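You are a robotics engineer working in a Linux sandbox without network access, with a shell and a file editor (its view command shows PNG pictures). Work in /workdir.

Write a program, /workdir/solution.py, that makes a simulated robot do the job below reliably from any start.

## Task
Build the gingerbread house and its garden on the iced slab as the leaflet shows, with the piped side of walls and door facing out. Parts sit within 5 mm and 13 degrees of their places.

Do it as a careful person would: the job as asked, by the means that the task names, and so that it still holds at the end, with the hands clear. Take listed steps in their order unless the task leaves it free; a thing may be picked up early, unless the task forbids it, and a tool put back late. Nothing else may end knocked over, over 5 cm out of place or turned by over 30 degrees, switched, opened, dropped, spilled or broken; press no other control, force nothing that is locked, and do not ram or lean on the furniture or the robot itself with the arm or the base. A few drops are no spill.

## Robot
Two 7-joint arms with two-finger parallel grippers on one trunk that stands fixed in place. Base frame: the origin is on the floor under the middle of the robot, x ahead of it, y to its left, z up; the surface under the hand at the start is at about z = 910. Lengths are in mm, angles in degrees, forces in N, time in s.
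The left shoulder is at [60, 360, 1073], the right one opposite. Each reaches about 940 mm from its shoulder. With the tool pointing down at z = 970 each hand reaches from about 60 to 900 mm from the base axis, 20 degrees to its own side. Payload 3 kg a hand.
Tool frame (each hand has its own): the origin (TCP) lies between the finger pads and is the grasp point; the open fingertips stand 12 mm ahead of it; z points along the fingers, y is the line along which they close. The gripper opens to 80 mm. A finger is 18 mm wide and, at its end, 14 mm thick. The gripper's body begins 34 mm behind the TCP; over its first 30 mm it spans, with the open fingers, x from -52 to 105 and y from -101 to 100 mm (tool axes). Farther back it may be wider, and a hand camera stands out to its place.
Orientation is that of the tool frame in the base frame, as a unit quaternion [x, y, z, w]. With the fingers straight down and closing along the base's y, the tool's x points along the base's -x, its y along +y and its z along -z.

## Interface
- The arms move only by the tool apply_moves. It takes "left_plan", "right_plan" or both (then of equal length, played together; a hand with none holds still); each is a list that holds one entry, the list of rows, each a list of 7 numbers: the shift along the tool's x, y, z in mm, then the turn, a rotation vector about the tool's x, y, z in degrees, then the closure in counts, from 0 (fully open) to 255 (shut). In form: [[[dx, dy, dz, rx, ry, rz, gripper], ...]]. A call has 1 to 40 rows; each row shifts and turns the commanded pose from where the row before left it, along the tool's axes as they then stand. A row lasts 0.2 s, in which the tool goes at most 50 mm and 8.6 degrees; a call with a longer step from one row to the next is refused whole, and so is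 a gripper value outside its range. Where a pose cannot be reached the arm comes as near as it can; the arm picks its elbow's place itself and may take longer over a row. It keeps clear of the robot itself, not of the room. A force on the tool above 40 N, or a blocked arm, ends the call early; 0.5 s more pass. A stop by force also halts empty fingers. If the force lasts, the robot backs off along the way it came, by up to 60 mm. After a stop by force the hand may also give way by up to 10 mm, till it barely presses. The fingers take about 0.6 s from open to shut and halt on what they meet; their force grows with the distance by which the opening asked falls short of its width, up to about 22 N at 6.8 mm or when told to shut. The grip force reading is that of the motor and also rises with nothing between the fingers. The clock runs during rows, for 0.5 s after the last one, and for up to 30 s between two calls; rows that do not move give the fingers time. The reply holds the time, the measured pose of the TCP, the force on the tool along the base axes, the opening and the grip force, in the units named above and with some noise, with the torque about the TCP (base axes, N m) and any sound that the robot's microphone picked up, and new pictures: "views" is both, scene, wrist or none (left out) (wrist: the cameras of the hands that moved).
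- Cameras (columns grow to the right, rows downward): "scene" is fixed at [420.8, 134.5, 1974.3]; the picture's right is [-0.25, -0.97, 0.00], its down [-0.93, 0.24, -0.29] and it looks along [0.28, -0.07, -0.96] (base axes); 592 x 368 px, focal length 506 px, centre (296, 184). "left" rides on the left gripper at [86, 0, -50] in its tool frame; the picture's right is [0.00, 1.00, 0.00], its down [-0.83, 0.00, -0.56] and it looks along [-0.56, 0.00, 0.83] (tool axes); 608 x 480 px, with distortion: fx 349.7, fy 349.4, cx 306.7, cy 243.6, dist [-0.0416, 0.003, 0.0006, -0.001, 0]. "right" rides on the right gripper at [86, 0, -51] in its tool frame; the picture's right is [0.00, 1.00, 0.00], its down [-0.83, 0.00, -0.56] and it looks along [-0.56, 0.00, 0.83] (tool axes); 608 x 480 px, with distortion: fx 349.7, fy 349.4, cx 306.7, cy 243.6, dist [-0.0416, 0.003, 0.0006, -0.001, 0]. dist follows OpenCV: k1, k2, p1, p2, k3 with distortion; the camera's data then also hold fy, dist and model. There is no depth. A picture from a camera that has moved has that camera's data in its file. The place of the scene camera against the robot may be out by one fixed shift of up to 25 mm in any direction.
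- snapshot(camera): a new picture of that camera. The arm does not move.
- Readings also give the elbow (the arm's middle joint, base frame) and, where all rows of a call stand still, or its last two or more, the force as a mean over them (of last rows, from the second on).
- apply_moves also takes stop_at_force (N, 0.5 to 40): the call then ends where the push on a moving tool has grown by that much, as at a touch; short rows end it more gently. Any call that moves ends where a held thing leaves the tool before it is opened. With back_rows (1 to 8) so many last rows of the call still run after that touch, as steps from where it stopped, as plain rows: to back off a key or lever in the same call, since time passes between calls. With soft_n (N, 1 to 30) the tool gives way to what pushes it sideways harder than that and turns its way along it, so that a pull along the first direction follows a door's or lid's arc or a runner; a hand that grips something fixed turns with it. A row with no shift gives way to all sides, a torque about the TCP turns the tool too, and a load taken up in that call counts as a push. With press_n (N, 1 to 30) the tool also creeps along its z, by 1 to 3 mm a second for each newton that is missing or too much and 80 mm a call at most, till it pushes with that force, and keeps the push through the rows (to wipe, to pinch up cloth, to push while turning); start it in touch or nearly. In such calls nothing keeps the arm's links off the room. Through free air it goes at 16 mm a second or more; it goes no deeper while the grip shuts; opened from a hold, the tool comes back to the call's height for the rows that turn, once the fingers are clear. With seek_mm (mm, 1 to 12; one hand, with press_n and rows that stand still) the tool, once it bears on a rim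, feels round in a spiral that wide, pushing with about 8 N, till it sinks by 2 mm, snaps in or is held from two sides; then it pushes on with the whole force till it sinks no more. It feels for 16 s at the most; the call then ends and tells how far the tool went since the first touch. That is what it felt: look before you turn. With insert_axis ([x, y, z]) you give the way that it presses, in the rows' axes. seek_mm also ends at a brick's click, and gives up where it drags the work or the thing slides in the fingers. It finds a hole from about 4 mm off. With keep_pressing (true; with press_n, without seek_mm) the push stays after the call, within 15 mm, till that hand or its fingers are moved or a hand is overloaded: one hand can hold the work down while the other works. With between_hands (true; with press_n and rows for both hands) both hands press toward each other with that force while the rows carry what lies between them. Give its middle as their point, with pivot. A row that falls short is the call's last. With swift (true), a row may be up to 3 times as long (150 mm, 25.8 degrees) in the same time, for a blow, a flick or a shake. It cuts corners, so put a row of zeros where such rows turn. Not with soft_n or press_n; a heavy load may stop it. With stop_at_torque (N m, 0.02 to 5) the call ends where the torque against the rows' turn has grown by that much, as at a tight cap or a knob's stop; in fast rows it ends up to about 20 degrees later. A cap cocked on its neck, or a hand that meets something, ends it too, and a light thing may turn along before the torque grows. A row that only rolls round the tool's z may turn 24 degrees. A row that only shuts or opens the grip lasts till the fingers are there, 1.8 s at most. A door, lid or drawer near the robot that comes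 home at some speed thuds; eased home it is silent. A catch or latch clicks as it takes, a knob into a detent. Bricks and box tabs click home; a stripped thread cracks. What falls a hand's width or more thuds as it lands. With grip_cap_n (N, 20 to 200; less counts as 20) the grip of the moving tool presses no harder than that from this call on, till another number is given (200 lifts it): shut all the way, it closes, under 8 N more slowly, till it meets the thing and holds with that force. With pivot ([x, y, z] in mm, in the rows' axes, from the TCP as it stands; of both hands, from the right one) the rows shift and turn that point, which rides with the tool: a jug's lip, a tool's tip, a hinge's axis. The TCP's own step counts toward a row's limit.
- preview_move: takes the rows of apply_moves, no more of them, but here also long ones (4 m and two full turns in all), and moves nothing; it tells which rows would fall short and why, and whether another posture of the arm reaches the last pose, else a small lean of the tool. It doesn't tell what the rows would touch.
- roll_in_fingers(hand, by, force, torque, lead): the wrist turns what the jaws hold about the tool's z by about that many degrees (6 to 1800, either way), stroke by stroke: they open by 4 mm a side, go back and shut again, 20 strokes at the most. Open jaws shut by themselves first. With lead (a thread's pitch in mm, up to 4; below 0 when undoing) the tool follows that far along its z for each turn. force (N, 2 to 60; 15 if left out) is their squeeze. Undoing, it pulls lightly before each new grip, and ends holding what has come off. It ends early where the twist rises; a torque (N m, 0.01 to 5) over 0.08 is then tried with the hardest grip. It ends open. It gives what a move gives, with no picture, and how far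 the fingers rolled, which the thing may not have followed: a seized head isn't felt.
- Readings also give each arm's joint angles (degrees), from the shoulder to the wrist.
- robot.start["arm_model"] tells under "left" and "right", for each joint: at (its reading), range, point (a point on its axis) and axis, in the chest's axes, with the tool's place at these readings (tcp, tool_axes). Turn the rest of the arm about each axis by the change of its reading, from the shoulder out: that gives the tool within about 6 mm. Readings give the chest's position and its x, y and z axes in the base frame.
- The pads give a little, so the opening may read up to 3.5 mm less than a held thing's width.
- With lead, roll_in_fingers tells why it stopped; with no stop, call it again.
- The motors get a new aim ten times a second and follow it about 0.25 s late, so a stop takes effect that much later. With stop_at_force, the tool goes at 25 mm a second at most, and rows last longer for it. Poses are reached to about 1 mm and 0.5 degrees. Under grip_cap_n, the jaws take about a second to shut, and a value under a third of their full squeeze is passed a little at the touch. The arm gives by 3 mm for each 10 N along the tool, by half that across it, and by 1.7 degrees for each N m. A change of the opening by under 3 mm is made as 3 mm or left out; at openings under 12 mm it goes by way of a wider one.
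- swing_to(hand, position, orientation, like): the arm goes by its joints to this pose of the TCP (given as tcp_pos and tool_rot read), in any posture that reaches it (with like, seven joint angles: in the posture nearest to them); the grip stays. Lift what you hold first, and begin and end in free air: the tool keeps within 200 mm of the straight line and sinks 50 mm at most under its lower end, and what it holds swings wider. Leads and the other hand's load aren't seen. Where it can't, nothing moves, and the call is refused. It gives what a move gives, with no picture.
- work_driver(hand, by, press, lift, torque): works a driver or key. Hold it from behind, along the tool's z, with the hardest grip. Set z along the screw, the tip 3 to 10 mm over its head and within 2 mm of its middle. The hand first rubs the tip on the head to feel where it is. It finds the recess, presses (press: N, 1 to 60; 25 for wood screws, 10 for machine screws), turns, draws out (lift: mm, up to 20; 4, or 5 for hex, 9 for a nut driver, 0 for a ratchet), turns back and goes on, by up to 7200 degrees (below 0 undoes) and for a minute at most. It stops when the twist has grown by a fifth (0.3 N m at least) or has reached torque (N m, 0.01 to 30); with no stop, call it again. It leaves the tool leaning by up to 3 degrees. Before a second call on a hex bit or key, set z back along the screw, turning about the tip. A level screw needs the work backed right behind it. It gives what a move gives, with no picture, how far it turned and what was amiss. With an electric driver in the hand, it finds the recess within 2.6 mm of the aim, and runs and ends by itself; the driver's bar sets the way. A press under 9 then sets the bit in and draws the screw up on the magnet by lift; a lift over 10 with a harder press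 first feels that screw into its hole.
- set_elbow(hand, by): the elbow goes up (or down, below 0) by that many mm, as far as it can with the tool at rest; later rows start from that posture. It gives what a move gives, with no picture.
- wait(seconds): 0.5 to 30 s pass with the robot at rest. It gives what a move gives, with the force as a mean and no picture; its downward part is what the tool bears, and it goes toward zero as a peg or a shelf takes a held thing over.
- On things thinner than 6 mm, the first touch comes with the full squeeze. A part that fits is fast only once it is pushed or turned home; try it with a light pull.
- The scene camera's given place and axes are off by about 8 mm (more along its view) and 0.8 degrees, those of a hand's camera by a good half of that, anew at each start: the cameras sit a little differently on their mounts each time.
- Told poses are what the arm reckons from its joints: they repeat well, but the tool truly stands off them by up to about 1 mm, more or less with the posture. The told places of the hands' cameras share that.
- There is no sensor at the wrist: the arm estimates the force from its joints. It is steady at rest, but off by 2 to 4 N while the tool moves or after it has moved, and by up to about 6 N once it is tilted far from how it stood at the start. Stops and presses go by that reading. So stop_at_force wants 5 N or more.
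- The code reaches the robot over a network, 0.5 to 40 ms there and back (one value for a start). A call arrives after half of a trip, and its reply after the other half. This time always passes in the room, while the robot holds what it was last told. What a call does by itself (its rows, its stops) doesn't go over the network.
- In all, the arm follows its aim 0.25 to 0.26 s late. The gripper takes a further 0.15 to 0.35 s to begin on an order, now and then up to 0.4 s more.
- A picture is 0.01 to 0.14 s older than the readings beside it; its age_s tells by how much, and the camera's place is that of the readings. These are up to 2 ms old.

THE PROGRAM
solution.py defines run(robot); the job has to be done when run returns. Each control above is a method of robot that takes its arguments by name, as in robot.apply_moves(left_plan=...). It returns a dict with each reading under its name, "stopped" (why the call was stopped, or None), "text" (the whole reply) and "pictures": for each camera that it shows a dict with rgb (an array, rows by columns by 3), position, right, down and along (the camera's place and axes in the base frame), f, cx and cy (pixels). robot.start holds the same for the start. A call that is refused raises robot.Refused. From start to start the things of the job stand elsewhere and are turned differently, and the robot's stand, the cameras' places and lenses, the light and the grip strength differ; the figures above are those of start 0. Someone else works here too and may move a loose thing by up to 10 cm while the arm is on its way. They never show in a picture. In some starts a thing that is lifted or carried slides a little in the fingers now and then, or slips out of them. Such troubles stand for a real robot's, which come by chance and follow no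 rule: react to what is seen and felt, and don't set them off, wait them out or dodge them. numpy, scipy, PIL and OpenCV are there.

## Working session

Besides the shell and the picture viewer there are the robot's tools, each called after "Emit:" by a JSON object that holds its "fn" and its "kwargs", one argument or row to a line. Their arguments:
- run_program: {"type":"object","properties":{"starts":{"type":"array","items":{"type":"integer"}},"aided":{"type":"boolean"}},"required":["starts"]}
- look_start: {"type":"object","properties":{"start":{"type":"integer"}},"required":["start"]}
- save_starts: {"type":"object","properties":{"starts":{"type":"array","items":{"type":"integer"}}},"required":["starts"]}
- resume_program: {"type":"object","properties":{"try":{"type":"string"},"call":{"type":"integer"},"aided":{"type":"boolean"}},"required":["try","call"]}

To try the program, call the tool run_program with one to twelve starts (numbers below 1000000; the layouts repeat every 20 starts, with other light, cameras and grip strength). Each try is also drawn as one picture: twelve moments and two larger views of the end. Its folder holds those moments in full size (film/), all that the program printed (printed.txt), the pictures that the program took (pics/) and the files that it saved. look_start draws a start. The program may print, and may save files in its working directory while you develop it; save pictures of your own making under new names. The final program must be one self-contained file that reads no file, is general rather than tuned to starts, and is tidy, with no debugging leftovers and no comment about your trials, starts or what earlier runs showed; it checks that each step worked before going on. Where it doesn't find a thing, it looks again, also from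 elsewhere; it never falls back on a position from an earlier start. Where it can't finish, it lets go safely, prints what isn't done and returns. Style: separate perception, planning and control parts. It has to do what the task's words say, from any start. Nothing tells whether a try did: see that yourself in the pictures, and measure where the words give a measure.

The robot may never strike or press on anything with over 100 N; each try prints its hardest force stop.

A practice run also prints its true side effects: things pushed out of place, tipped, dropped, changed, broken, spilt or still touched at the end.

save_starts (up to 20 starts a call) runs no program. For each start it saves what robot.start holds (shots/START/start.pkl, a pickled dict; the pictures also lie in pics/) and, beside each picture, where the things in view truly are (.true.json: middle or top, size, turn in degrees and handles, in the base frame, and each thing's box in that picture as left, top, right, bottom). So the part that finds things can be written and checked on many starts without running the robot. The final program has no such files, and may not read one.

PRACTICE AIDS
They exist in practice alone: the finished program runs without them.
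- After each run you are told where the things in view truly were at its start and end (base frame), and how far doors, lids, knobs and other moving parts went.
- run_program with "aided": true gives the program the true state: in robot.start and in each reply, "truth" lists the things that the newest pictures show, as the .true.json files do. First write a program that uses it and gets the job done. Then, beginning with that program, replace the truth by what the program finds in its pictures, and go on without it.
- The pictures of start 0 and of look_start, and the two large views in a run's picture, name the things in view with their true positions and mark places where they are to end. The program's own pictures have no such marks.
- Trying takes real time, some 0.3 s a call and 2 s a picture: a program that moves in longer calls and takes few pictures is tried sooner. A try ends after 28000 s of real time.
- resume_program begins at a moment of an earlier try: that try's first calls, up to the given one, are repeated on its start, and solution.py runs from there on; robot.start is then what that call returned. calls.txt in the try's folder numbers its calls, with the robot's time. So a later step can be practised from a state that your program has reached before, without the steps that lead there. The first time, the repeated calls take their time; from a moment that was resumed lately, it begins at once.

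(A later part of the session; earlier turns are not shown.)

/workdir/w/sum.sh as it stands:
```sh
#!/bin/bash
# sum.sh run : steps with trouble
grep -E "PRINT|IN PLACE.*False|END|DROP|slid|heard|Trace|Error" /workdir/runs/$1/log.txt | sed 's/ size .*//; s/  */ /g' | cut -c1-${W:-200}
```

```bash
cd /workdir; cat src/e_control.py src/f_finding.py
```

```text
# --------------------------------------------------------------------------------------------
# Control: the arms
# --------------------------------------------------------------------------------------------

HOVER = 20.0
GRIP_FORCE, FIRM = 20.0, 0.5
EASY_JOINTS = [0, -35, 0, 140, 0, 75, 0]


class Setback(Exception):
    """A step did not work; the message says what was seen or felt."""


def paced(path, speed):
    """The poses, one for each row, that follow a path at up to speed mm a row, gently at both ends."""
    marks = np.r_[0, np.cumsum([stride(a, b) for a, b in itertools.pairwise(path)])]
    poses, done = [], 0.0
    while done < marks[-1] - 0.01:
        done = min(done + min(speed, 7 + 0.7 * done, 4 + 0.4 * (marks[-1] - done)), marks[-1])
        k = np.searchsorted(marks, done)
        poses.append(blend(path[k - 1], path[k], (done - marks[k - 1]) / (marks[k] - marks[k - 1])))
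    return poses


class Arm:
    """One arm with its hand and camera."""

    def __init__(self, rig, side):
        self.rig, self.side, self.camera, self.closure = rig, side, Camera(), 0
        start = rig.robot.start
        self.shoulder = np.add(start["chest position"], start["arm_model"][side]["point"][0])
        self.rest = shift(390, np.sign(self.shoulder[1]) * 500, TABLE + 260) @ DOWN
        self.hand = Thing("hand", hand_shape(80))
        self.read(start)

    @property
    def pose(self):
        return self.hand.pose

    @property
    def posture(self):
        return Posture(self.shoulder, self.pose)

    def read(self, reply):
        self.gap, self.force = reply[f"{self.side}_finger_gap"], np.array(reply[f"{self.side}_wrist_force"])
        self.grip_force, self.joints = reply[f"{self.side}_finger_force"], np.array(reply[f"{self.side}_joint angles"])
        pose = shift(*reply[f"{self.side}_tcp_pos"])
        pose[:3, :3] = Rotation.from_quat(reply[f"{self.side}_tool_rot"]).as_matrix()
        self.hand.pose, self.hand.shape = pose, hand_shape(round(self.gap))

    def play(self, poses, **options):
        """Plays one row for each pose, counted from where the tool is. Returns why it stopped early, or None."""
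        stopped, last = None, self.pose
        while poses and not stopped:
            chunk, poses = poses[:40], poses[40:]
            rows = [[*map(float, untwist(inverse(a) @ b)), self.closure] for a, b in itertools.pairwise([last, *chunk])]
            reply, last = self.rig.call("apply_moves", **{f"{self.side}_plan": [rows]}, **options), chunk[-1]
            stopped = reply["stopped"] or ("out of reach" if "out of reach" in reply["text"] else None)
        return stopped

    def follow(self, path, speed):
        """Follows a path through free air to its end."""
        stopped = self.play(paced([self.pose, *path], speed) + [path[-1]])
        if not stopped and stride(self.pose, path[-1]) > 5:
            stopped = self.play(paced([self.pose, path[-1]], speed) + [path[-1]])
        if stopped or stride(self.pose, path[-1]) > 8:
            raise Setback(f"the {self.side} arm did not arrive ({stopped or 'it fell short'})")

    def feel_way(self, pose, speed=3.0, force=8.0):
        """Goes slowly straight to a pose, unless it meets something. Returns how far it stays short."""
        self.play(paced([self.pose, pose], speed) + [pose], stop_at_force=force)
        return np.linalg.norm((pose - self.pose)[:3, 3])

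    def settle(self, pose, point, tolerance=0.25):
        """Takes a pose so exactly that a point in the tool frame is within tolerance, sideways."""
        self.follow([pose], 6)
        for _ in range(4):
            error = apply(pose, point) - apply(self.pose, point)
            if np.linalg.norm(error[:2]) < tolerance:
                break
            self.follow([shift(*0.8 * error[:2]) @ self.pose], 6)

    def back_off(self):
        """Draws the fingers straight back from what lies between them."""
        self.follow([self.pose @ shift(z=-STANDOFF)], 10)

    def press(self, pose, force=17.0):
        """Goes down towards a pose till the fingertips touch, and then bears on what they touch."""
        self.feel_way(pose, 3, 6)
        for _ in range(8):
            if self.force[2] > force:
                return
            self.play([shift(z=-np.clip((force - self.force[2]) / 3, 1, 3)) @ self.pose] * 3)
        raise Setback("the fingertips find nothing to bear on")

    def set_opening(self, gap):
        """Takes the fingers to a width, or as far as what lies between them allows, and waits till they rest."""
        self.closure = round(255 * (1 - gap / 80))
        for _ in range(5):
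            before = self.gap
            if not self.play([self.pose], grip_cap_n=GRIP_FORCE) and (abs(self.gap - before) < 0.4 or self.gap > 79):
                return

    def holds(self, width, least=0.2):
        """Whether the fingers bear on something of about this width with at least a given force."""
        forces = []
        while len(forces) < 4 and sum(forces) < 4:
            self.play([self.pose])
            forces.append(self.grip_force)
        return np.mean(forces) > least and -4.5 < self.gap - width < 2.5

    def grasp(self, width, squeeze):
        """Shuts the fingers, or squeezes a soft part, anew and a little tighter if it gives. Returns whether they hold."""
        opening = width - squeeze if squeeze else 0
        self.set_opening(opening)
        for _ in range(3 if squeeze else 0):
            if self.holds(width, FIRM):
                return True
            opening = min(opening, self.gap - 0.9)
            self.set_opening(width + 3.5)
            self.set_opening(opening)
        return self.holds(width, FIRM)


class Rig:
    """Both arms, kept out of each other's way."""

    def __init__(self, robot, world):
        self.robot, self.world = robot, world
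        self.arms = self.left, self.right = Arm(self, "left"), Arm(self, "right")
        self.lowest = TABLE + 150

    def call(self, control, **arguments):
        """Uses one of the robot's controls and takes in the readings."""
        try:
            reply = getattr(self.robot, control)(**arguments)
        except self.robot.Refused as refusal:
            raise Setback(f"the robot refused: {refusal}") from refusal
        for arm in self.arms:
            arm.read(reply)
        return reply

    def other(self, arm):
        return self.right if arm is self.left else self.left

    def idle_arms(self):
        return [arm for arm in self.arms if not self.world.load(arm.hand)]

    def nearer_arm(self, point):
        return min(self.idle_arms(), key=lambda arm: np.linalg.norm(point - arm.shoulder))

    def heights(self, margin):
        world = self.world
        things = [thing for thing in [*world.scene(), world.backdrop]
                  if thing.known and thing.carrier not in (self.left.hand, self.right.hand)]
        return HeightMap(things, margin, self.lowest)

    def bulk(self, arm):
        """Points in the tool frame that cover the hand and what it holds."""
        load = [apply(part.local, part.shape.cloud) for part in self.world.load(arm.hand)]
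        return np.vstack([hand_points(min(arm.gap, 80)), *load])

    def path_to(self, arm, target):
        return route(arm.shoulder, arm.pose, target, self.bulk(arm), self.heights(22 if arm in self.idle_arms() else 14))

    def travel(self, arm, target):
        """Takes the hand, and what it holds, over everything to a pose; an idle arm in its way gives way."""
        if stride(arm.pose, target) < 1:
            return
        if target is not arm.rest and arm in self.idle_arms() and abs(arm.joints[2]) > 45:
            self.raise_elbow(arm)
        path, other = self.path_to(arm, target), self.other(arm)
        speed = 24 if self.world.load(arm.hand) else 40
        if target is not arm.rest:
            self.make_way(arm, path)
        try:
            arm.follow(path, speed)
        except Setback:
            if target is arm.rest or other not in self.idle_arms() or stride(other.pose, other.rest) < 10:
                raise
            self.withdraw(other)
            arm.follow(self.path_to(arm, target), speed)

    def stand_by(self, arm):
        """Takes a hand with its load to its own side, near the table's front."""
        pose = placed_at((450, np.sign(arm.shoulder[1]) * 200, TABLE + 100), DOWN)
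        self.travel(arm, shift(z=self.heights(14).lift(Posture(arm.shoulder, pose), self.bulk(arm))[0]) @ pose)

    def raise_elbow(self, arm):
        """Brings an arm whose elbow has wandered to the side back to its usual posture, at its place of rest."""
        with contextlib.suppress(Setback):
            self.withdraw(arm)
        self.call("swing_to", hand=arm.side, position=arm.rest[:3, 3].tolist(), like=EASY_JOINTS,
                  orientation=Rotation.from_matrix(arm.rest[:3, :3]).as_quat().tolist())

    def make_way(self, arm, poses):
        other = self.other(arm)
        if other in self.idle_arms() and Posture(arm.shoulder, poses).room_from(other.posture).min() < 25:
            self.withdraw(other)

    def withdraw(self, arm):
        self.travel(arm, arm.rest)

    def shot(self, arm, picture=None):
        """A new picture of an arm's camera, or a given one, with the hands as they stand."""
        picture = picture or self.robot.snapshot(camera=arm.side)["pictures"][arm.side]
        return Shot(picture, arm.camera, [Thing("hand", each.hand.shape, pose=each.pose) for each in self.arms])

    def viewpoints(self, arm, point, distances, avoided=None):
        """Where an arm can look at a point from, clear of the given poses of the other arm."""
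        other = self.other(arm)
        if avoided is None:
            avoided = other.rest if other in self.idle_arms() else other.pose
        views = Viewpoints(arm.shoulder, point, distances, self.heights(22), Posture(other.shoulder, avoided))
        if not len(views.poses):
            raise Setback(f"the {arm.side} camera cannot get a view")
        return views

    def look_from(self, arm, pose):
        self.travel(arm, pose)
        if arm.closure:
            arm.set_opening(80)
        return self.shot(arm)

    def look_at(self, arm, point, distance, azimuth, depression):
        """A picture of a point from about the given side, counted from the way that the arm points."""
        views = self.viewpoints(arm, point, (distance, 1.25 * distance))
        return self.look_from(arm, views.nearest(heading(point - arm.shoulder) + azimuth, depression))


# --------------------------------------------------------------------------------------------
# Perception with the arms: finding things and measuring where they are
# --------------------------------------------------------------------------------------------

LIKELY, SURE = 0.6, 0.75


def yaws(limit, step, around=0.0):
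    return [turn(z=around + angle) for angle in np.arange(-limit, limit + 0.1, step)]


def resting_height(shape, orientation):
    """How high the middle of a shape lies above the surface that it rests on."""
    return -apply(orientation, shape.corners - shape.middle)[:, 2].min()


def different_looking(turns, kind, tolerance):
    """Those of the orientations in which a sort of part does not look as in an earlier one."""
    kept = np.zeros((0, 4, 4))
    for orientation in turns:
        if (np.abs(orientation @ kind.symmetries - kept[:, None])[..., :3].max((2, 3)) > tolerance).all():
            kept = np.concatenate([kept, [orientation]])
    return kept


@functools.cache
def lying_turns(kind):
    """For each way that a part can lie, its orientations at all headings."""
    step = 7.5 if kind.shape.radius > 50 else 15 if kind.shape.radius > 20 else 30
    return [(rest, different_looking(spins(round(360 / step)) @ rest, kind, 0.05)) for rest in kind.rests]


def confusions(kind):
    """The moves after which a sort of part looks much the same: turned over, or one band farther along."""
    if kind in (STICKS, WAFERS):
        return [shift(z=-11), shift(z=11)]
    flips = different_looking([turn(), turn(x=180), turn(y=180), turn(z=180)], kind, 0.05)[1:]
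    return [about(kind.shape.middle, flip) for flip in flips]


def distinct(candidates):
    """Of scored poses, best first, those that do not lie where a better one does."""
    kept = []
    for score, pose in candidates:
        if all(np.linalg.norm((pose - other)[:2, 3]) > 70 for _, other in kept):
            kept.append((score, pose))
    return kept


def misfit(part, pose):
    """How far a part is from a pose, in mm and degrees, allowing for its symmetries."""
    errors = inverse(pose) @ part.pose @ part.kind.symmetries
    angles = np.degrees(Rotation.from_matrix(errors[:, :3, :3]).magnitude())
    error, middle = errors[angles.argmin()], part.shape.middle
    angle = angle_between(error[:3, 2], UP) if part.kind.round else angles.min()
    return np.linalg.norm(apply(error, middle) - middle), angle


def seated(part, slab):
    distance, angle = misfit(part, slab.pose @ part.seat)
    return distance < 3.5 and angle < 9


class Finder:
    """Keeps the world's poses up to date from the hand cameras."""

    TILES = box((480, 700, 920), range(-550, 551, 220), (0,))

    def __init__(self, rig):
        self.rig, self.world = rig, rig.world

    def survey(self):
        """Calibrates both cameras on the slab and finds the trays and all loose parts."""
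        rig, world = self.rig, self.world
        first = [rig.shot(arm, rig.robot.start["pictures"][arm.side]) for arm in rig.arms]
        self.find_slab(first)
        world.backdrop.pose = world.slab.pose
        shots = self.calibrate(rig.left, first[0]) + self.calibrate(rig.right, first[1])
        fit([Unknown(world.slab, [3, 3, 0, 0, 0, 1], world.slab.pose)], shots, [world.slab], (2.5, 2), calibrate=True)
        rack_shots = self.find_tray(world.rack, rig.left, apply(world.slab.pose, (-60, 330, 0)))
        self.tell_gables_apart(rack_shots)
        shots += first + rack_shots + self.find_tray(world.board, rig.right, apply(world.slab.pose, (-60, -300, 0)))
        for part in world.parts:
            found = [] if part.known else self.candidates(part, shots, self.TILES, 115)
            if found and found[0][0] > 0.7:
                part.pose = found[0][1]
        rig.lowest = TABLE + 50

    def find_slab(self, shots):
        """Finds the slab's pattern of slots in the given pictures, or else in new ones."""
        slab, height = self.world.slab, TABLE + SLAB_HEIGHT / 2
        guess = slab.middle if slab.known else np.array([700.0, 0.0, height])
        others = [thing for thing in self.world.scene(slab) if thing.carrier is not slab]
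        lookouts = itertools.product(((0, 0, 0), (0, 200, 0), (0, -200, 0), (-150, 0, 0)), self.rig.idle_arms())
        for step, arm in [(None, None), *lookouts]:
            if arm:
                shots = [self.rig.look_at(arm, guess + step, 380, 0, 65)]
            centre = np.r_[guess[:2], height]
            slab.pose = sweep(SLAB, "dark", Clues(shots, others), centre, yaws(40, 2), 240, cell=2.5)[0][1]
            if fit([Unknown(slab, [20, 20, 0, 0, 0, 5], slab.pose)], shots, self.world.scene(), (10, 6, 4, 3)) > 0.4:
                return
        raise Setback("the slab is not to be seen")

    def follow_slab(self, shots):
        """Updates the slab's pose from pictures that show it. Returns how far it has moved."""
        slab = self.world.slab
        before = slab.pose
        if fit([Unknown(slab, [3, 3, 0, 0, 0, 1.5], before)], shots, self.world.scene(), (6, 3, 2)) < 0.6:
            self.find_slab(shots)
        return stride(before, slab.pose)

    def calibrate(self, arm, first):
        """Learns how a camera sits on its hand from views all round the slab, and its white from the icing."""
        slab = self.world.slab
        for _ in range(3):
            middle = apply(slab.pose, (-42, 0, 0))
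            shots = [self.rig.look_at(arm, middle, 290, *side) for side in ((-90, 62), (0, 38), (0, 80), (90, 62))]
            unknown = Unknown(slab, [10, 10, 0, 0, 0, 3], slab.pose)
            fit([unknown], [first, *shots], [slab], (12, 8, 4, 2.5, 2), calibrate=True)
            if all(match.matched >= 0.6 * match.expected for match in unknown.matches):
                break
            first, arm.camera.mount.value = shots[-1], np.zeros(6)
            self.find_slab([first])
        else:
            raise Setback(f"the {arm.side} camera's pictures of the slab do not agree")
        icing = apply(slab.pose, box(range(-160, 80, 10), range(-125, 130, 10), (0,)))
        white = np.median(np.vstack([sample(shot.rgb, pixels[None, shot.shows(pixels)])[0]
                                     for shot in shots for pixels in [shot.project(icing)]]), 0)
        arm.camera.gains = np.float32(white.mean() / white)
        return shots

    def find_tray(self, tray, arm, guess):
        """Finds the rack or the board with the parts that it holds. Returns the pictures."""
        world = self.world
        parts = world.load(tray) if tray.known else [p for p in world.parts if p.tray is tray and p.home is not None]
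        places = [part.local if tray.known else part.home for part in parts]
        pieces = [(colour, apply(place, corners)) for part, place in zip(parts, places) for colour, corners in part.shape.pieces]
        laden = Thing(tray.name, Shape(tray.shape.pieces + pieces), ("wood", "brown", "green"))
        others = [thing for thing in world.scene(tray) if thing.carrier is not tray]
        centre, shots = np.r_[guess[:2], TABLE + resting_height(tray.shape, turn())], []
        for azimuth in (0, -50, 50, 0):
            shots.append(self.rig.look_at(arm, centre, 330, azimuth, 70))
            laden.pose = sweep(tray.shape, "wood", Clues(shots[-1:], others), centre, yaws(36, 3), 180, cell=3, rim=15)[0][1]
            centre = apply(laden.pose, tray.shape.middle)
            shots.append(self.rig.look_at(arm, centre, 300, azimuth + 40 * np.sign(arm.shoulder[1]), 55))
            if fit([Unknown(laden, [10, 10, 0, 0, 0, 4])], shots[-2:], others, (14, 8, 4, 3)) > 0.4:
                tray.pose = laden.pose
                for part, place in zip(parts, places):
                    part.carrier, part.local = tray, place
                return shots
        raise Setback(f"the {tray.name} is not to be seen")

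    def refind(self, tray, arm):
        """Updates the pose of the slab, the rack or the board."""
        if tray is self.world.slab:
            self.follow_slab([self.rig.look_at(arm, tray.middle, 300, 0, 65)])
        else:
            self.find_tray(tray, arm, tray.middle)

    def tell_gables_apart(self, shots):
        plain, starred = self.world.parts[:2]
        piping = [np.mean([sample(shot.cue("piping"), shot.project(apply(gable.pose, STAR))[None]) for shot in shots[-2:]])
                  for gable in (plain, starred)]
        if piping[0] > piping[1] + 0.15:
            plain.local, starred.local = starred.local, plain.local

    def candidates(self, part, shots, centres, radius):
        """Scored poses of a part, lying in any way near the centres, best first."""
        clues, found = Clues(shots, self.world.scene(part)), []
        for centre, (rest, turns) in itertools.product(centres, lying_turns(part.kind)):
            middle = np.r_[centre[:2], TABLE + resting_height(part.shape, rest) + 10]
            found += sweep(part.shape, part.colours[0], clues, middle, turns, radius, (-10, -4, 2, 8))[:3]
        return sorted(found, key=lambda result: -result[0])

    def tumbled(self, part, shots, centre):
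        """The likeliest poses of a part near a centre, where it may lean on something in any way."""
        clues, colour, found = Clues(shots, self.world.scene(part)), part.colours[0], []
        turns = different_looking(ANY_TURNS, part.kind, 0.15)
        for _, pose in sweep(part.shape, colour, clues, centre, turns, 45, range(-20, 41, 10), cell=2.5)[:15]:
            nearby = [turn(*step) @ pose for step in box(*[(-8, 0, 8)] * 3)]
            found.append(sweep(part.shape, colour, clues, apply(pose, part.shape.middle), nearby, 9, range(-8, 9, 4))[0])
        return [pose for _, pose in sorted(found, key=lambda result: -result[0])[:8]]

    def tried(self, part, shots, guess):
        part.pose = guess
        unknown = Unknown(part, [6, 6, 4, 4, 4, 8])
        fit([unknown], shots, self.world.scene(), (10, 6, 3, 2))
        return unknown

    def recognise(self, part, shots, guesses):
        """Fits guessed poses, and those that look much like the best. Returns the support of the one it takes."""
        best = max((self.tried(part, shots, guess) for guess in guesses), key=lambda unknown: unknown.merit)
        for _ in range(3):
            rival = max((self.tried(part, shots, best.pose @ move) for move in confusions(part.kind)),
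                        key=lambda unknown: unknown.merit)
            if rival.merit < best.merit + 5:
                break
            best = rival
        part.pose = best.pose
        return best.support

    def inspect(self, part):
        """Looks closely at the place where a part is thought to be. Returns the pictures, if it is there."""
        thought, point, arm = part.pose, part.middle, self.rig.nearer_arm(part.middle)
        shots = [self.rig.look_at(arm, point, 190, *side) for side in ((-40, 55), (40, 55))]
        support = self.recognise(part, shots, [thought]) if part.carrier else 0
        if support > SURE or (support > LIKELY and stride(thought, part.pose) < 12):
            return shots
        shots.append(self.rig.look_at(arm, point, 190, 0, 85))
        lying = self.candidates(part, shots, [point], 50)
        guesses = [thought @ turn(y=lean) for lean in (0, -11, 11)] + [pose for _, pose in lying[:7]]
        support = self.recognise(part, shots, guesses)
        if support <= SURE and lying[0][0] > 0.5:
            guesses = self.tumbled(part, shots, apply(lying[0][1], part.shape.middle))
            support = self.recognise(part, shots, [part.pose, *guesses])
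        if support > LIKELY:
            if np.linalg.norm(part.middle - point) > 15:
                part.put_on(None)
            return shots
        part.pose = thought
        return None

    def locate(self, part):
        """Finds out exactly where a part is, searching if need be. Returns the pictures that show it."""
        carrier = part.carrier
        shots = part.known and self.inspect(part)
        if not shots and carrier:
            self.refind(carrier, self.rig.nearer_arm(carrier.middle))
            shots = self.inspect(part)
        return shots or self.search(part)

    def search(self, part):
        """Looks over the table for a part, beginning where it was last."""
        start = (part if part.known else part.tray).middle
        spots = [np.r_[start[:2], TABLE + 15], *sorted(box((560, 800), (-420, -140, 140, 420), (TABLE + 15,)),
                                                     key=lambda spot: np.linalg.norm(spot - start))]
        for spot in spots:
            part.forget()
            arm = self.rig.nearer_arm(spot)
            shots = [self.rig.look_at(arm, spot, 320, *side) for side in ((-45, 60), (0, 80), (45, 60))]
            for score, pose in distinct(self.candidates(part, shots, spot + box((-90, 90), (-90, 90), (0,)), 95))[:2]:
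                part.pose = pose
                found = score > 0.5 and self.inspect(part)
                if found:
                    return found
        part.forget()
        raise Setback("it is nowhere to be seen")

    def confirm(self, part, shots, shot):
        """Refines a part's pose with one more picture, which must still show it there."""
        unknown = Unknown(part, [3, 3, 3, 3, 3, 5])
        fit([unknown], [*shots, shot], self.world.scene(), (5, 3, 2))
        latest = [match for match in unknown.matches if match.shot is shot]
        if sum(match.matched for match in latest) < 0.4 * sum(match.expected for match in latest):
            raise Setback("it is no longer where it was")

    def measure(self, part, grip, holder, watcher, doubt):
        """Measures a held part against the slab, with the holder's camera and the other one.

        The pads leave it free only to slide and turn between them, by about doubt mm and degrees;
        a larger slide is believed only if it explains much more. Returns whether the part was seen.
        """
        shots, slab, scene = [self.rig.shot(watcher), self.rig.shot(holder)], self.world.slab, self.world.scene()
        before = twist(untwist(part.local @ grip.pose) * [1, 0, 1, 0, 1, 0]) @ inverse(grip.pose)
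        slab_before, best = slab.pose, None
        for x, z, angle in [(0, 0, 0), *box((0, -8, 8), (0, 8), (0, -15, 15))]:
            part.local, slab.pose = twist([x, 0, z, 0, angle, 0]) @ before, slab_before
            if best:
                doubt = 3.0
                fit([Unknown(part, [8, 0, 8, 0, 15, 0], holder.pose)], shots[:1], scene, (12, 8, 4))
            held = Unknown(part, [doubt, 0.5, doubt, 0.6, 1.5 * doubt, 0.6], holder.pose)
            ground = Unknown(slab, [1, 1, 0, 0, 0, 0.3], slab.pose)
            support = fit([held, ground], shots, scene, (8, 4, 2.5, 2))
            if not best or (support > LIKELY and held.matched > 1.15 * best[0].matched + 8):
                best = held, ground
            if best[0].support > SURE or best[0].expected - best[0].matched < 15:
                break
        held, ground = best
        if ground.refuted:
            part.local, slab.pose = before, slab_before
            raise Setback("the slab is no longer where it was")
        part.pose, slab.pose = held.pose, ground.pose
        return not held.refuted

    def in_place(self, part, shots):
        """Whether pictures agree with a part sitting in its place on the slab."""
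        slab = self.world.slab
        unknown = Unknown(part, [2, 2, 2, 4, 4, 4])
        part.put_on(None)
        fit([unknown, Unknown(slab, [1, 1, 0, 0, 0, 0.3], slab.pose)], shots, self.world.scene(), (6, 4, 2.5, 2))
        part.put_on(slab)
        return not unknown.refuted and seated(part, slab)
```

```bash
cd /workdir; ls runs | tail -8; for s in 122 131 139; do echo == $s; w/sum.sh 023_start$s; done; cat w/dbg.py
```

```text
019_start102
019_start113
020_start102
021_start102
022_start102
023_start122
023_start131
023_start139
== 122
[162 78s] slid slab [-88. 40. 0.] [-78.73 34.44 -0. ] -0.11305565904680845
[173 81s] slid slab [-16. 0. 0.] [-83.16 34.88 -0. ] -0.041060921097867374
[186 85s] slid rack [-24. 0. 0.] [-19.06 -6.85 -0. ] 3.269471763694289
[1084 398s] slid slab [ 64.72 -27.15 0. ] [-83.36 35.06 -0. ] 0.006132386344968317
[1090 399s] slid slab [ 64.93 -27.31 0. ] [-17.51 34.85 -0. ] 0.39683442781383454
[1096 401s] slid slab [ 8.53 -16.98 0. ] [-9.16 35.11 -0. ] 0.8299284354921326
[1096 401s] PRINT Setback (push the slab back): it does not slide.
[1102 402s] slid slab [ 4.11 -15.76 0. ] [-6.03 35.07 -0. ] 0.9658481812178448
[1108 404s] slid slab [ 2.64 -15.36 0. ] [-3.85 35.22 -0. ] 1.122853865344487
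[1114 405s] slid slab [ 1.67 -15.34 0. ] [-2.49 35.08 -0. ] 1.141656817940087
[1114 405s] PRINT Setback (push the slab back): it does not slide.
[1120 407s] slid slab [ 1.07 -15.13 0. ] [-1.95 35.24 -0. ] 1.1397162822932283
[1126 409s] slid slab [ 0.85 -15.27 0. ] [-1.71 35.15 -0. ] 1.1685251181508933
[1132 410s] slid slab [ 0.74 -15.17 0. ] [-1.44 35. -0. ] 1.1439643101719605
[1132 410s] PRINT Setback (push the slab back): it does not slide.
[1134 410s] PRINT Not done: push the slab back.
[1134 410s] END 1847.4
== 131
[955 264s] PRINT Setback (lowering the left fence): it stopped 5 mm and 0 degrees from its place.
[990 311s] IN PLACE left fence False [ 3.39 13.59] [ 3.39 -0.05 -0.01] belief-truth [-0.2 0.24 -0.01]
[990 311s] PRINT Setback (set in the left fence): it is not seen in its place after it was let go.
[1157 406s] PRINT The house and its garden stand.
[1157 406s] END 1893.9
== 139
[125 72s] slid slab [-48. 16. 0.] [-34.43 15. -0. ] 1.8262558845877934
[137 74s] slid slab [-16. 0. 0.] [-39.76 15.16 -0. ] 1.866129284737928
[688 165s] PRINT Setback (lowering the white tree): it stopped 25 mm and 6 degrees from its place.
[695 177s] PRINT Setback (lowering the white tree): it is not seen in the fingers.
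[704 177s] PRINT Setback (set in the white tree): it does not go in as it is held.
[1108 320s] slid slab [21.07 -8.03 0. ] [-17.74 15.76 -0. ] 1.6901518693729265
[1110 321s] PRINT The house and its garden stand.
[1110 321s] END 1688.2


# ---- debugging aids
import pickle as _pk, time as _time, traceback as _tb
np.set_printoptions(precision=2, suppress=True, linewidth=200)
_N = dict(call=0, shot=0, truth={}, part=None)
_F = open('log.txt', 'w')
def _log(*a): _F.write(' '.join([f"[{_N['call']} {_time.process_time():.0f}s]", *map(str, a)]) + '\n'); _F.flush()
_print = print
_P = []
class _Stop(Exception): pass
LIMIT, RESUME, DROPS, UNTIL, SKIP, TRIES = 9, None, {}, None, (), 4
def print(*a):
    _log('PRINT', *a); _P.append(a[0])
    if len(_P) > LIMIT: raise _Stop()
class _Spy:
    def __init__(s, r): s.r = r; s.start = r.start; s.Refused = r.Refused; s.last = r.start
    def __getattr__(s, n):
        def f(**k):
            _N['call'] += 1
            rep = getattr(s.r, n)(**k)
            if rep.get('truth'): _N['truth'] = rep['truth']
            if n != 'snapshot':
                s.last = rep
                t = [l[:260] for l in rep.get('text', '').split('\n') if l and not l.startswith(('left_', 'right_', 'chest', 't:', 'left joints allow', 'right joints allow', 'stops so far', 'truth'))]
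                if t: _log('   TEXT', t)
            return rep
        return f
_rig_init = Rig.__init__
def _ri(s, robot, world): _rig_init(s, _Spy(robot), world); _N['rig'] = s
Rig.__init__ = _ri
_shot = Rig.shot
def _sh(s, arm, picture=None):
    picture = picture or s.robot.snapshot(camera=arm.side)["pictures"][arm.side]
    shot = _shot(s, arm, picture); _N['shot'] += 1; shot.n = _N['shot']
    w = s.world
    _pk.dump(dict(jpg=cv2.imencode('.jpg', np.asarray(picture['rgb']), [cv2.IMWRITE_JPEG_QUALITY, 97, cv2.IMWRITE_JPEG_SAMPLING_FACTOR, cv2.IMWRITE_JPEG_SAMPLING_FACTOR_444])[1],
        picture={k: v for k, v in picture.items() if k != 'rgb'}, side=arm.side, call=_N['call'], truth=_N['truth'],
        hands=[(a.gap, a.pose) for a in s.arms], mounts=[(a.camera.mount.value, a.camera.gains) for a in s.arms],
        world={t.name: (t.pose, t.carrier.name if t.carrier else None) for t in w.scene() + [w.backdrop] if t.known}), open(f's{shot.n:03d}.pkl', 'wb'))
    return shot
Rig.shot = _sh
_fit = fit
def fit(unknowns, shots, scene, *a, **k):
    r = _fit(unknowns, shots, scene, *a, **k)
    if not _N.get('quiet'): _log('  fit', [getattr(s, 'n', 0) for s in shots], *[f'{u.thing.name} ' + '+'.join(f'{sum(m.matched for m in u.matches if m.shot is s)}/{sum(m.expected for m in u.matches if m.shot is s)}' for s in shots) + f' d{u.offset.value}' for u in unknowns])
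    else: _N['quiet'].append(f'{unknowns[0].matched}/{unknowns[0].expected}')
    return r
def _true(part):
    T = _N['truth']; T = T.get('things', []) if isinstance(T, dict) else T
    T = [t for t in T if 'centre' in t and part.name.split()[-1] in t['name']]
    if not T or not part.known: return ''
    t = min(T, key=lambda t: np.linalg.norm(t['centre'] - part.middle))
    return f"belief-truth {part.middle - t['centre']} size {t.get('size')}"
def _wrap(cls, name, after=None, before=None):
    f = getattr(cls, name)
    def g(s, *a, **k):
        if before: before(s, *a, **k)
        r = f(s, *a, **k)
        if after: after(s, r, *a, **k)
        return r
    setattr(cls, name, g)
def _q(s, r, part, shots, guesses):
    q = _N.pop('quiet'); _log('  recognise', [x.n for x in shots], part.name, f'{r:.2f}', *q[1:], part.middle, 'x', part.pose[:3, 0], 'z', part.pose[:3, 2], _true(part))
_wrap(Finder, 'recognise', _q, lambda s, *a: _N.__setitem__('quiet', ['']))
_wrap(Carry, 'measure', lambda s, r, *a: _log('  measured', untwist(inverse(s.world.slab.pose @ s.goal) @ s.part.pose) if hasattr(s, 'goal') else '', 'in hand', untwist(s.part.local @ s.grip.pose), _true(s.part)))
_wrap(Finder, 'in_place', lambda s, r, part, shots: _log('  IN PLACE', part.name, r, np.array(misfit(part, s.world.slab.pose @ part.seat)), apply(part.local, part.shape.middle) - apply(part.seat, part.shape.middle), _true(part)))
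_wrap(Arm, 'feel_way', lambda s, r, *a, **k: _log('  feel', s.side, f'short {r:.1f}', s.force))
_wrap(Arm, 'play', lambda s, r, poses, **k: _M.write(f"{_N['call']} {s.side} {len(poses)} {untwist(inverse(poses[-1]) @ s.pose) if poses else None} {s.pose[:3, 3]} {s.force} {s.gap} {s.rig.robot.last[s.side + '_finger_force']} {s.joints.round().astype(int)} {str(r)[:30] if r else ''}\n"))
_M = open('moves.txt', 'w', buffering=1)
_wrap(Arm, 'press', lambda s, r, *a, **k: _log('  press', s.side, s.force, s.pose[:3, 3]))
_wrap(Arm, 'set_opening', lambda s, r, gap: gap != 80 and _log('  opening', s.side, gap, s.gap, s.rig.robot.last[s.side + '_finger_force']))
_wrap(Builder, 'plan', lambda s, t, part, target: _log('  plan', part.name, *([f'| {h.arm.side} g{h.grip.cost:.1f} c{h.cost:.1f} gap{h.gap} at{h.grip.pose[:3, 3]} z{h.tool[:3, 2]}' for h in t] if t else ['NONE'])))
_wrap(Arm, 'holds', lambda s, r, *a: (not r or s.grip_force < 5) and _log('  holds', s.side, r, a, s.gap, s.grip_force))
_wrap(Slider, 'relocate', lambda s, r, move: _log('  slid', s.tray.name, move, s.moved, heading(s.tray.pose[:3, 0])))
_persist = persist
def _things(w): return [w.slab, w.rack, w.board, w.backdrop, *w.parts]
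def _save(what):
    b = _N['builder']; _N['step'] = _N.get('step', 0) + 1
    _pk.dump(dict(what=what, call=_N['call'], shot=_N['shot'], world={t.name: (t.local, t.carrier.name if t.carrier else None) for t in _things(b.world)},
        arms=[(a.camera.mount.value, a.camera.gains, a.closure) for a in b.rig.arms], moved=b.slab.moved, mishap=b.mishap,
        start={k: b.rig.robot.start[k] for k in ('arm_model', 'chest position')}), open(f"st{_N['call']:04d}.pkl", 'wb'))
def persist(what, attempts, step, *a):
    if attempts < 6: return _persist(what, attempts, step, *a)
    if UNTIL and UNTIL in what: raise _Stop()
    if any(k in what for k in SKIP): return True
    def logged(*a): _log('=====', what); _save(what); step(*a)
    if not _persist(what, TRIES, logged, *a): print('FAILED', what); _N['builder'].mishap = False
    return True
_binit, _steps = Builder.__init__, Builder.steps
def _bi(s, robot):
    _N['builder'] = s
    if not RESUME: return _binit(s, robot)
    d = _N['resumed'] = _pk.load(open('/workdir/runs/' + RESUME, 'rb'))
    for k, v in d['start'].items(): robot.start.setdefault(k, v)
    _binit(s, robot); _N['call'], _N['shot'] = d['call'], d['shot']; names = {t.name: t for t in _things(s.world)}
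    for n, (p, c) in d['world'].items(): names[n].local, names[n].carrier = p, names.get(c)
    for a, (m, g, c) in zip(s.rig.arms, d['arms']): a.camera.mount.value, a.camera.gains, a.closure = m, g, c
    s.slab.moved, s.mishap, s.rig.lowest = d['moved'], d['mishap'], TABLE + 50
def _st(s):
    steps = _steps(s)
    return steps[[x[0] for x in steps].index(_N['resumed']['what']):] if RESUME else steps
Builder.__init__, Builder.steps = _bi, _st
_travel = Rig.travel
def _tr(s, arm, target):
    load = s.world.load(arm.hand)
    if load and load[0].name in DROPS:
        path = s.path_to(arm, target); far = np.linalg.norm((path - path[0])[:, :2, 3], axis=1)
        s.make_way(arm, path); arm.follow(path[:max(3, np.searchsorted(far, min(DROPS.pop(load[0].name), far[-1])))], 24)
        _log('  DROP at', load[0].middle); arm.set_opening(80)
        raise Setback('forced drop')
    _travel(s, arm, target)
Rig.travel = _tr
_run = run
def run(robot):
    try: _run(robot)
    except _Stop: pass
    except Exception: _log(_tb.format_exc()); _print(_tb.format_exc()[-600:])
    _print(len(_P), 'prints;', *[p for p in _P if p.startswith('FAILED')], _P[-1:])
    _log('END', _N['rig'].robot.last.get('t'))
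```

```bash
cd /workdir; grep -n -E "^\[10(7[0-9]|8[0-9]|9[0-6]) " runs/023_start122/log.txt | sed 's/  */ /g' | cut -c1-260; grep -E "^10(7[0-9]|8[0-9]|90) " runs/023_start122/moves.txt | sed 's/  */ /g'
```

```text
998:[1077 370s] fit [294, 295, 296, 297, 298, 299] slab 106/118+142/147+138/150+156/163+139/141+125/140 d[ 0.42 -0.05 0. 0. 0. 0. ]
999:[1077 372s] fit [294, 295, 296, 297, 298, 299] plain gable 21/31+29/31+13/16+13/15+29/32+5/11 d[ 0.61 0.22 0.08 -0.09 0.13 -0.35] slab 102/114+138/143+138/150+156/163+139/141+126/141 d[ 0.01 -0. 0. 0. 0. -0. ]
1000:[1077 372s] IN PLACE plain gable True [0.32 0.35] [ 0.03 -0.19 -0.26] belief-truth [-0.45 0.46 0.24] size [126.0, 7.0, 93.0]
1001:[1077 373s] fit [294, 295, 296, 297, 298, 299] star gable 11/18+60/62+83/90+78/80+63/66+2/15 d[ 0.3 -0.34 -0.07 -0.11 -0.38 0.27] slab 102/114+140/145+138/150+156/163+139/141+136/150 d[ 0.01 -0.02 -0. 0. -0. 0. ]
1002:[1077 373s] IN PLACE star gable True [0.46 0.42] [-0.08 -0.24 -0.39] belief-truth [0.44 0.45 0.11] size [126.0, 7.0, 93.0]
1003:[1077 375s] fit [294, 295, 296, 297, 298, 299] left side wall 34/34+9/20+0/0+0/0+0/0+0/0 d[ 0.75 0.61 0.34 -0.28 0.97 0.05] slab 102/114+141/146+138/150+156/163+139/141+137/151 d[-0.03 -0.01 0. 0. 0. -0.01]
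1004:[1077 375s] IN PLACE left side wall True [0.95 0.82] [0.68 0.66 0.06] belief-truth [0.21 0.31 0.06] size [75.0, 7.0, 56.0]
1005:[1077 376s] fit [294, 295, 296, 297, 298, 299] right side wall 0/0+0/0+0/0+0/0+21/22+22/22 d[-0.64 -0.68 1.18 -0.01 -0.33 -0.09] slab 102/114+141/146+138/150+156/163+139/141+137/151 d[0.01 0.02 0. 0. 0. 0. ]
1006:[1077 376s] IN PLACE right side wall True [1.45 0.08] [-0.58 -1.07 0.78] belief-truth [-1.11 -0.4 0.78] size [75.0, 7.0, 56.0]
1007:[1077 377s] fit [294, 295, 296, 297, 298, 299] chimney 35/49+92/113+93/110+116/129+84/89+107/132 d[-0.31 0.08 0.53 -0.07 -0.13 0.18] slab 102/114+140/145+139/150+156/163+139/141+136/150 d[ 0.02 -0.02 -0. 0. -0. 0. ]
1008:[1077 377s] IN PLACE chimney True [0.95 0.31] [-0.55 0.62 0.47] belief-truth [-0.08 0.26 0.97] size [22.0, 22.0, 110.0]
1009:[1077 379s] fit [294, 295, 296, 297, 298, 299] door 0/0+36/39+38/47+43/48+36/38+5/9 d[ 0.17 0.11 0.1 -0.17 0.26 -1.95] slab 102/114+139/145+137/150+157/163+139/141+139/153 d[-0.01 0.01 0. 0. -0. -0. ]
1010:[1077 379s] IN PLACE door True [0.29 0.62] [ 0.27 0.1 -0.02] belief-truth [ 0.29 -0.21 -0.02] size [32.0, 7.0, 50.0]
1011:[1077 381s] fit [294, 295, 296, 297, 298, 299] right roof panel 37/69+16/64+139/198+126/156+162/180+231/249 d[ 0.65 -0.7 0.47 0.03 0.07 0.17] slab 102/114+140/145+138/149+157/163+139/141+141/154 d[-0.03 0.04 -0. 0. -0. -0.01]
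1012:[1077 381s] IN PLACE right roof panel True [1.24 0.88] [ 0.78 -0.9 0.34] belief-truth [ 0.23 -0.73 0.44] size [50.0, 110.0, 24.0]
1013:[1077 383s] fit [294, 295, 296, 297, 298, 299] left roof panel 323/341+157/176+130/168+149/187+17/48+49/67 d[ 0.29 0.08 -0.27 0.02 -0.08 0.02] slab 101/114+140/145+136/149+157/163+139/141+141/154 d[ 0.02 -0.06 -0. 0. -0. 0.01]
1014:[1077 383s] IN PLACE left roof panel True [0.68 0.79] [0.23 0.61 0.18] belief-truth [-0.24 0.77 0.28] size [50.0, 110.0, 24.0]
1015:[1077 384s] fit [294, 295, 296, 297, 298, 299] wafer roll 95/111+45/48+37/45+36/39+35/39+89/90 d[ 0.16 0.23 -0.4 -1.77 0.16 0.07] slab 102/114+140/145+136/149+157/163+139/141+141/154 d[-0.04 0.03 0. 0. 0. -0. ]
1016:[1077 384s] IN PLACE wafer roll True [0.53 0.1 ] [ 0.47 -0.17 -0.18] belief-truth [-0.07 0.49 0.62] size [13.0, 112.0, 13.0]
1017:[1077 386s] fit [294, 295, 296, 297, 298, 299] green tree 55/85+94/111+54/93+86/111+59/65+34/42 d[ 0.43 -0.17 -0.2 0.19 -0.06 -0.31] slab 102/109+140/145+137/149+157/163+139/141+141/154 d[ 0.05 -0. 0. 0. 0. -0. ]
1018:[1077 386s] IN PLACE green tree True [0.76 0.09] [ 0.11 0.13 -0.74] belief-truth [-0.31 -0.15 -0.24] size [58.0, 7.0, 69.0]
1019:[1077 388s] fit [294, 295, 296, 297, 298, 299] white tree 27/37+25/25+36/62+31/40+76/88+55/66 d[-0.21 -0. 0.22 0.31 -0.09 -0.09] slab 102/109+140/145+137/149+157/163+139/141+141/154 d[-0. 0.02 0. 0. -0. 0. ]
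1020:[1077 388s] IN PLACE white tree True [0.82 0.43] [-0.61 -0.04 -0.56] belief-truth [-0.04 0.69 -0.56] size [58.0, 7.0, 78.0]
1021:[1077 389s] fit [294, 295, 296, 297, 298, 299] red gumdrop 22/22+20/20+24/24+20/21+20/21+15/15 d[-0.11 -0.05 0.32 -1.21 4.08 -0.22] slab 103/110+139/144+136/148+156/162+138/140+139/152 d[ 0. -0. 0. 0. 0. -0.]
1022:[1077 389s] IN PLACE red gumdrop True [1.36 2.25] [ 0.67 -1.03 0.58] 
1023:[1077 390s] fit [294, 295, 296, 297, 298, 299] green gumdrop 21/24+21/26+23/29+22/24+22/27+14/27 d[-0.28 -0. 0.19 0.96 4.72 -0.85] slab 105/112+136/141+133/145+152/158+134/136+133/149 d[0.02 0.03 0. 0. 0. 0.01]
1024:[1077 390s] IN PLACE green gumdrop True [1.14 5.68] [ 0.15 -1.04 0.46] 
1025:[1077 391s] fit [294, 295, 296, 297, 298, 299] yellow gumdrop 23/30+13/24+29/29+24/27+29/29+20/27 d[-0.01 -0.29 0.42 0.6 2.34 1.83] slab 103/110+130/141+131/143+157/163+134/136+133/148 d[-0. -0.01 0. 0. -0. 0.01]
1026:[1077 391s] IN PLACE yellow gumdrop True [0.52 1.91] [ 0.17 -0.24 0.44] 
1027:[1077 392s] fit [294, 295, 296, 297, 298, 299] right fence 35/50+44/52+68/82+52/63+110/120+86/97 d[ 0.2 0.07 0.24 -0.11 -0.16 -0.12] slab 102/109+130/140+134/145+158/164+149/151+125/135 d[-0. -0.01 0. 0. 0. 0. ]
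1028:[1077 392s] IN PLACE right fence True [0.47 0.44] [0.16 0.34 0.28] belief-truth [-0.35 0.09 0.28] size [60.0, 7.0, 38.0]
1029:[1077 394s] fit [294, 295, 296, 297, 298, 299] left fence 81/94+99/119+49/68+87/102+45/55+21/21 d[-0.27 -0.09 -0.04 -0.22 1.59 0.17] slab 118/125+108/118+122/134+139/145+142/144+136/146 d[ 0.03 -0.02 0. 0. 0. -0.02]
1030:[1077 394s] IN PLACE left fence True [0.29 1.35] [-0.18 -0.11 0.2 ] belief-truth [-0.57 -0.33 0.2 ] size [60.0, 7.0, 38.0]
1031:[1077 395s] fit [294, 295, 296, 297, 298, 299] left stick 42/46+29/38+3/24+1/8+29/30+46/46 d[-0.18 0.21 -0.16 -0.15 0.02 0.2 ] slab 118/126+107/117+122/134+139/142+142/144+136/148 d[ 0.03 -0.02 -0. 0. -0. -0.01]
1032:[1077 395s] IN PLACE left stick True [0.4 0.17] [-0.32 -0.17 -0.18] belief-truth [ 0.28 -0.38 -0.18] size [10.0, 10.0, 62.0]
1033:[1077 396s] fit [294, 295, 296, 297, 298, 299] right stick 41/45+26/28+3/12+20/29+38/40+27/27 d[-0.03 0.11 -0.06 -0.03 0.27 -1.03] slab 118/126+107/117+122/133+139/141+141/143+136/148 d[ 0.01 0.02 -0. 0. -0. 0. ]
1034:[1077 396s] IN PLACE right stick True [0.29 0.23] [ 0.01 -0.19 -0.22] belief-truth [-0.43 -0.4 -0.22] size [10.0, 10.0, 62.0]
1035:[1080 396s] TEXT ['stopped in row 4 (left hand): the force on the tool passed its limit at 40 N (the readings are from after the stop); the commanded pose is now the measured one']
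1036:[1084 396s] fit [301] slab 20/140 d[-1.37 -2.03 -0. 0. -0. 0.21]
1037:[1084 398s] fit [301] slab 65/80 d[ 3.82 -4.61 -0. 0. -0. -1.99]
1038:[1084 398s] slid slab [ 64.72 -27.15 0. ] [-83.36 35.06 -0. ] 0.006132386344968317
1039:[1090 398s] fit [303] slab 14/139 d[ 1.09 -1.5 -0. 0. -0. 0.58]
1040:[1090 399s] fit [303] slab 116/128 d[ 2.19 -4.74 -0. 0. -0. -1.6 ]
1041:[1090 399s] slid slab [ 64.93 -27.31 0. ] [-17.51 34.85 -0. ] 0.39683442781383454
1042:[1096 400s] fit [305] slab 18/148 d[-0.31 4.77 -0. 0. -0. -1.62]
1043:[1096 401s] fit [305] slab 120/133 d[ 0.1 -2.1 -0. 0. -0. -1.17]
1044:[1096 401s] slid slab [ 8.53 -16.98 0. ] [-9.16 35.11 -0. ] 0.8299284354921326
1045:[1096 401s] PRINT Setback (push the slab back): it does not slide.
1071 left 20 [ 3. -1.3 0.8 0.23 0.11 -0.11] [ 387. 498.7 1169.2] [ 0.6 -0.6 -2.3] 78.3 0.1 [ 33 -52 -39 137 -30 88 7] 
1072 right 19 [-0.69 -0.46 1.48 0.33 0.03 -0.06] [ 571. -9.8 1117.4] [ 0.4 -1.3 0. ] 80.1 0.1 [ 8 12 29 98 -7 71 54] 
1074 right 12 [-0.06 0.03 -0.25 -0.01 0.06 0.31] [ 551.7 -80.1 1103.6] [ 0.7 -0.4 -0.6] 80.1 0.0 [ 2 -4 27 121 3 52 -2] 
1076 right 12 [-0.1 0.05 -0.33 0.38 0.13 -0.05] [ 622.5 -99.3 1119.2] [-0.4 -0.1 -1.5] 80.1 0.1 [ 1 12 26 98 -5 71 -47] 
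1078 left 22 [-1.46 0.37 0.32 -0.17 0.08 -0.25] [492. -27.8 924.4] [-1.5 1.3 4.2] 78.0 0.1 [ 59 13 -16 130 -24 25 65] 
1080 left 21 [ 66.73 27.36 -24.72 -0.13 0.42 -0.03] [499.1 -27.9 924.6] [-2. 1.1 -0.7] 78.0 0.1 [ 58 14 -16 129 -23 25 63] stopped in row 4 (left hand): 
1081 left 4 [ 0.41 -0.92 -0.04 -0. -0. 0. ] [478.7 -28.8 924.5] [ 0.7 0.7 -1.1] 78.3 0.0 [ 60 12 -16 131 -25 25 66] 
1082 right 18 [ 0.6 0.5 -0.5 0. 0. 0.34] [ 389.4 -499.5 1170.5] [ 1. -0.2 0.1] 80.1 0.0 [-25 -37 2 139 1 78 -24] 
1083 left 14 [ 0.44 0.01 -0.15 0.04 -0.12 -0.32] [ 674.7 -36.9 1147.7] [-0.9 0.2 -1.6] 78.3 0.1 [38 32 -8 64 4 80 1] 
1085 left 14 [-0.15 1.23 -0.16 0.19 -0.17 0.44] [490.4 -26.9 924.4] [0.5 1.3 2.1] 78.0 0.0 [ 58 13 -15 130 -26 24 65] 
1087 left 22 [ 1.1 -1.16 -0.62 -0.04 0.3 -0.22] [569. -56.6 924.4] [-9.4 1.2 3. ] 78.3 0.1 [ 52 24 -12 114 -17 29 56] 
1088 left 4 [-2.99 0.79 0.86 0.02 -0.23 0.11] [552.1 -55.8 924.6] [3.1 0.9 2.8] 78.3 0.1 [ 54 22 -13 117 -19 28 58] 
1089 left 13 [ 0.34 -0.35 1.06 0.11 0.1 0.04] [ 674.7 -37.3 1146.5] [-0.4 -0.3 -1.4] 78.3 0.1 [35 32 -3 63 2 80 2] 
```

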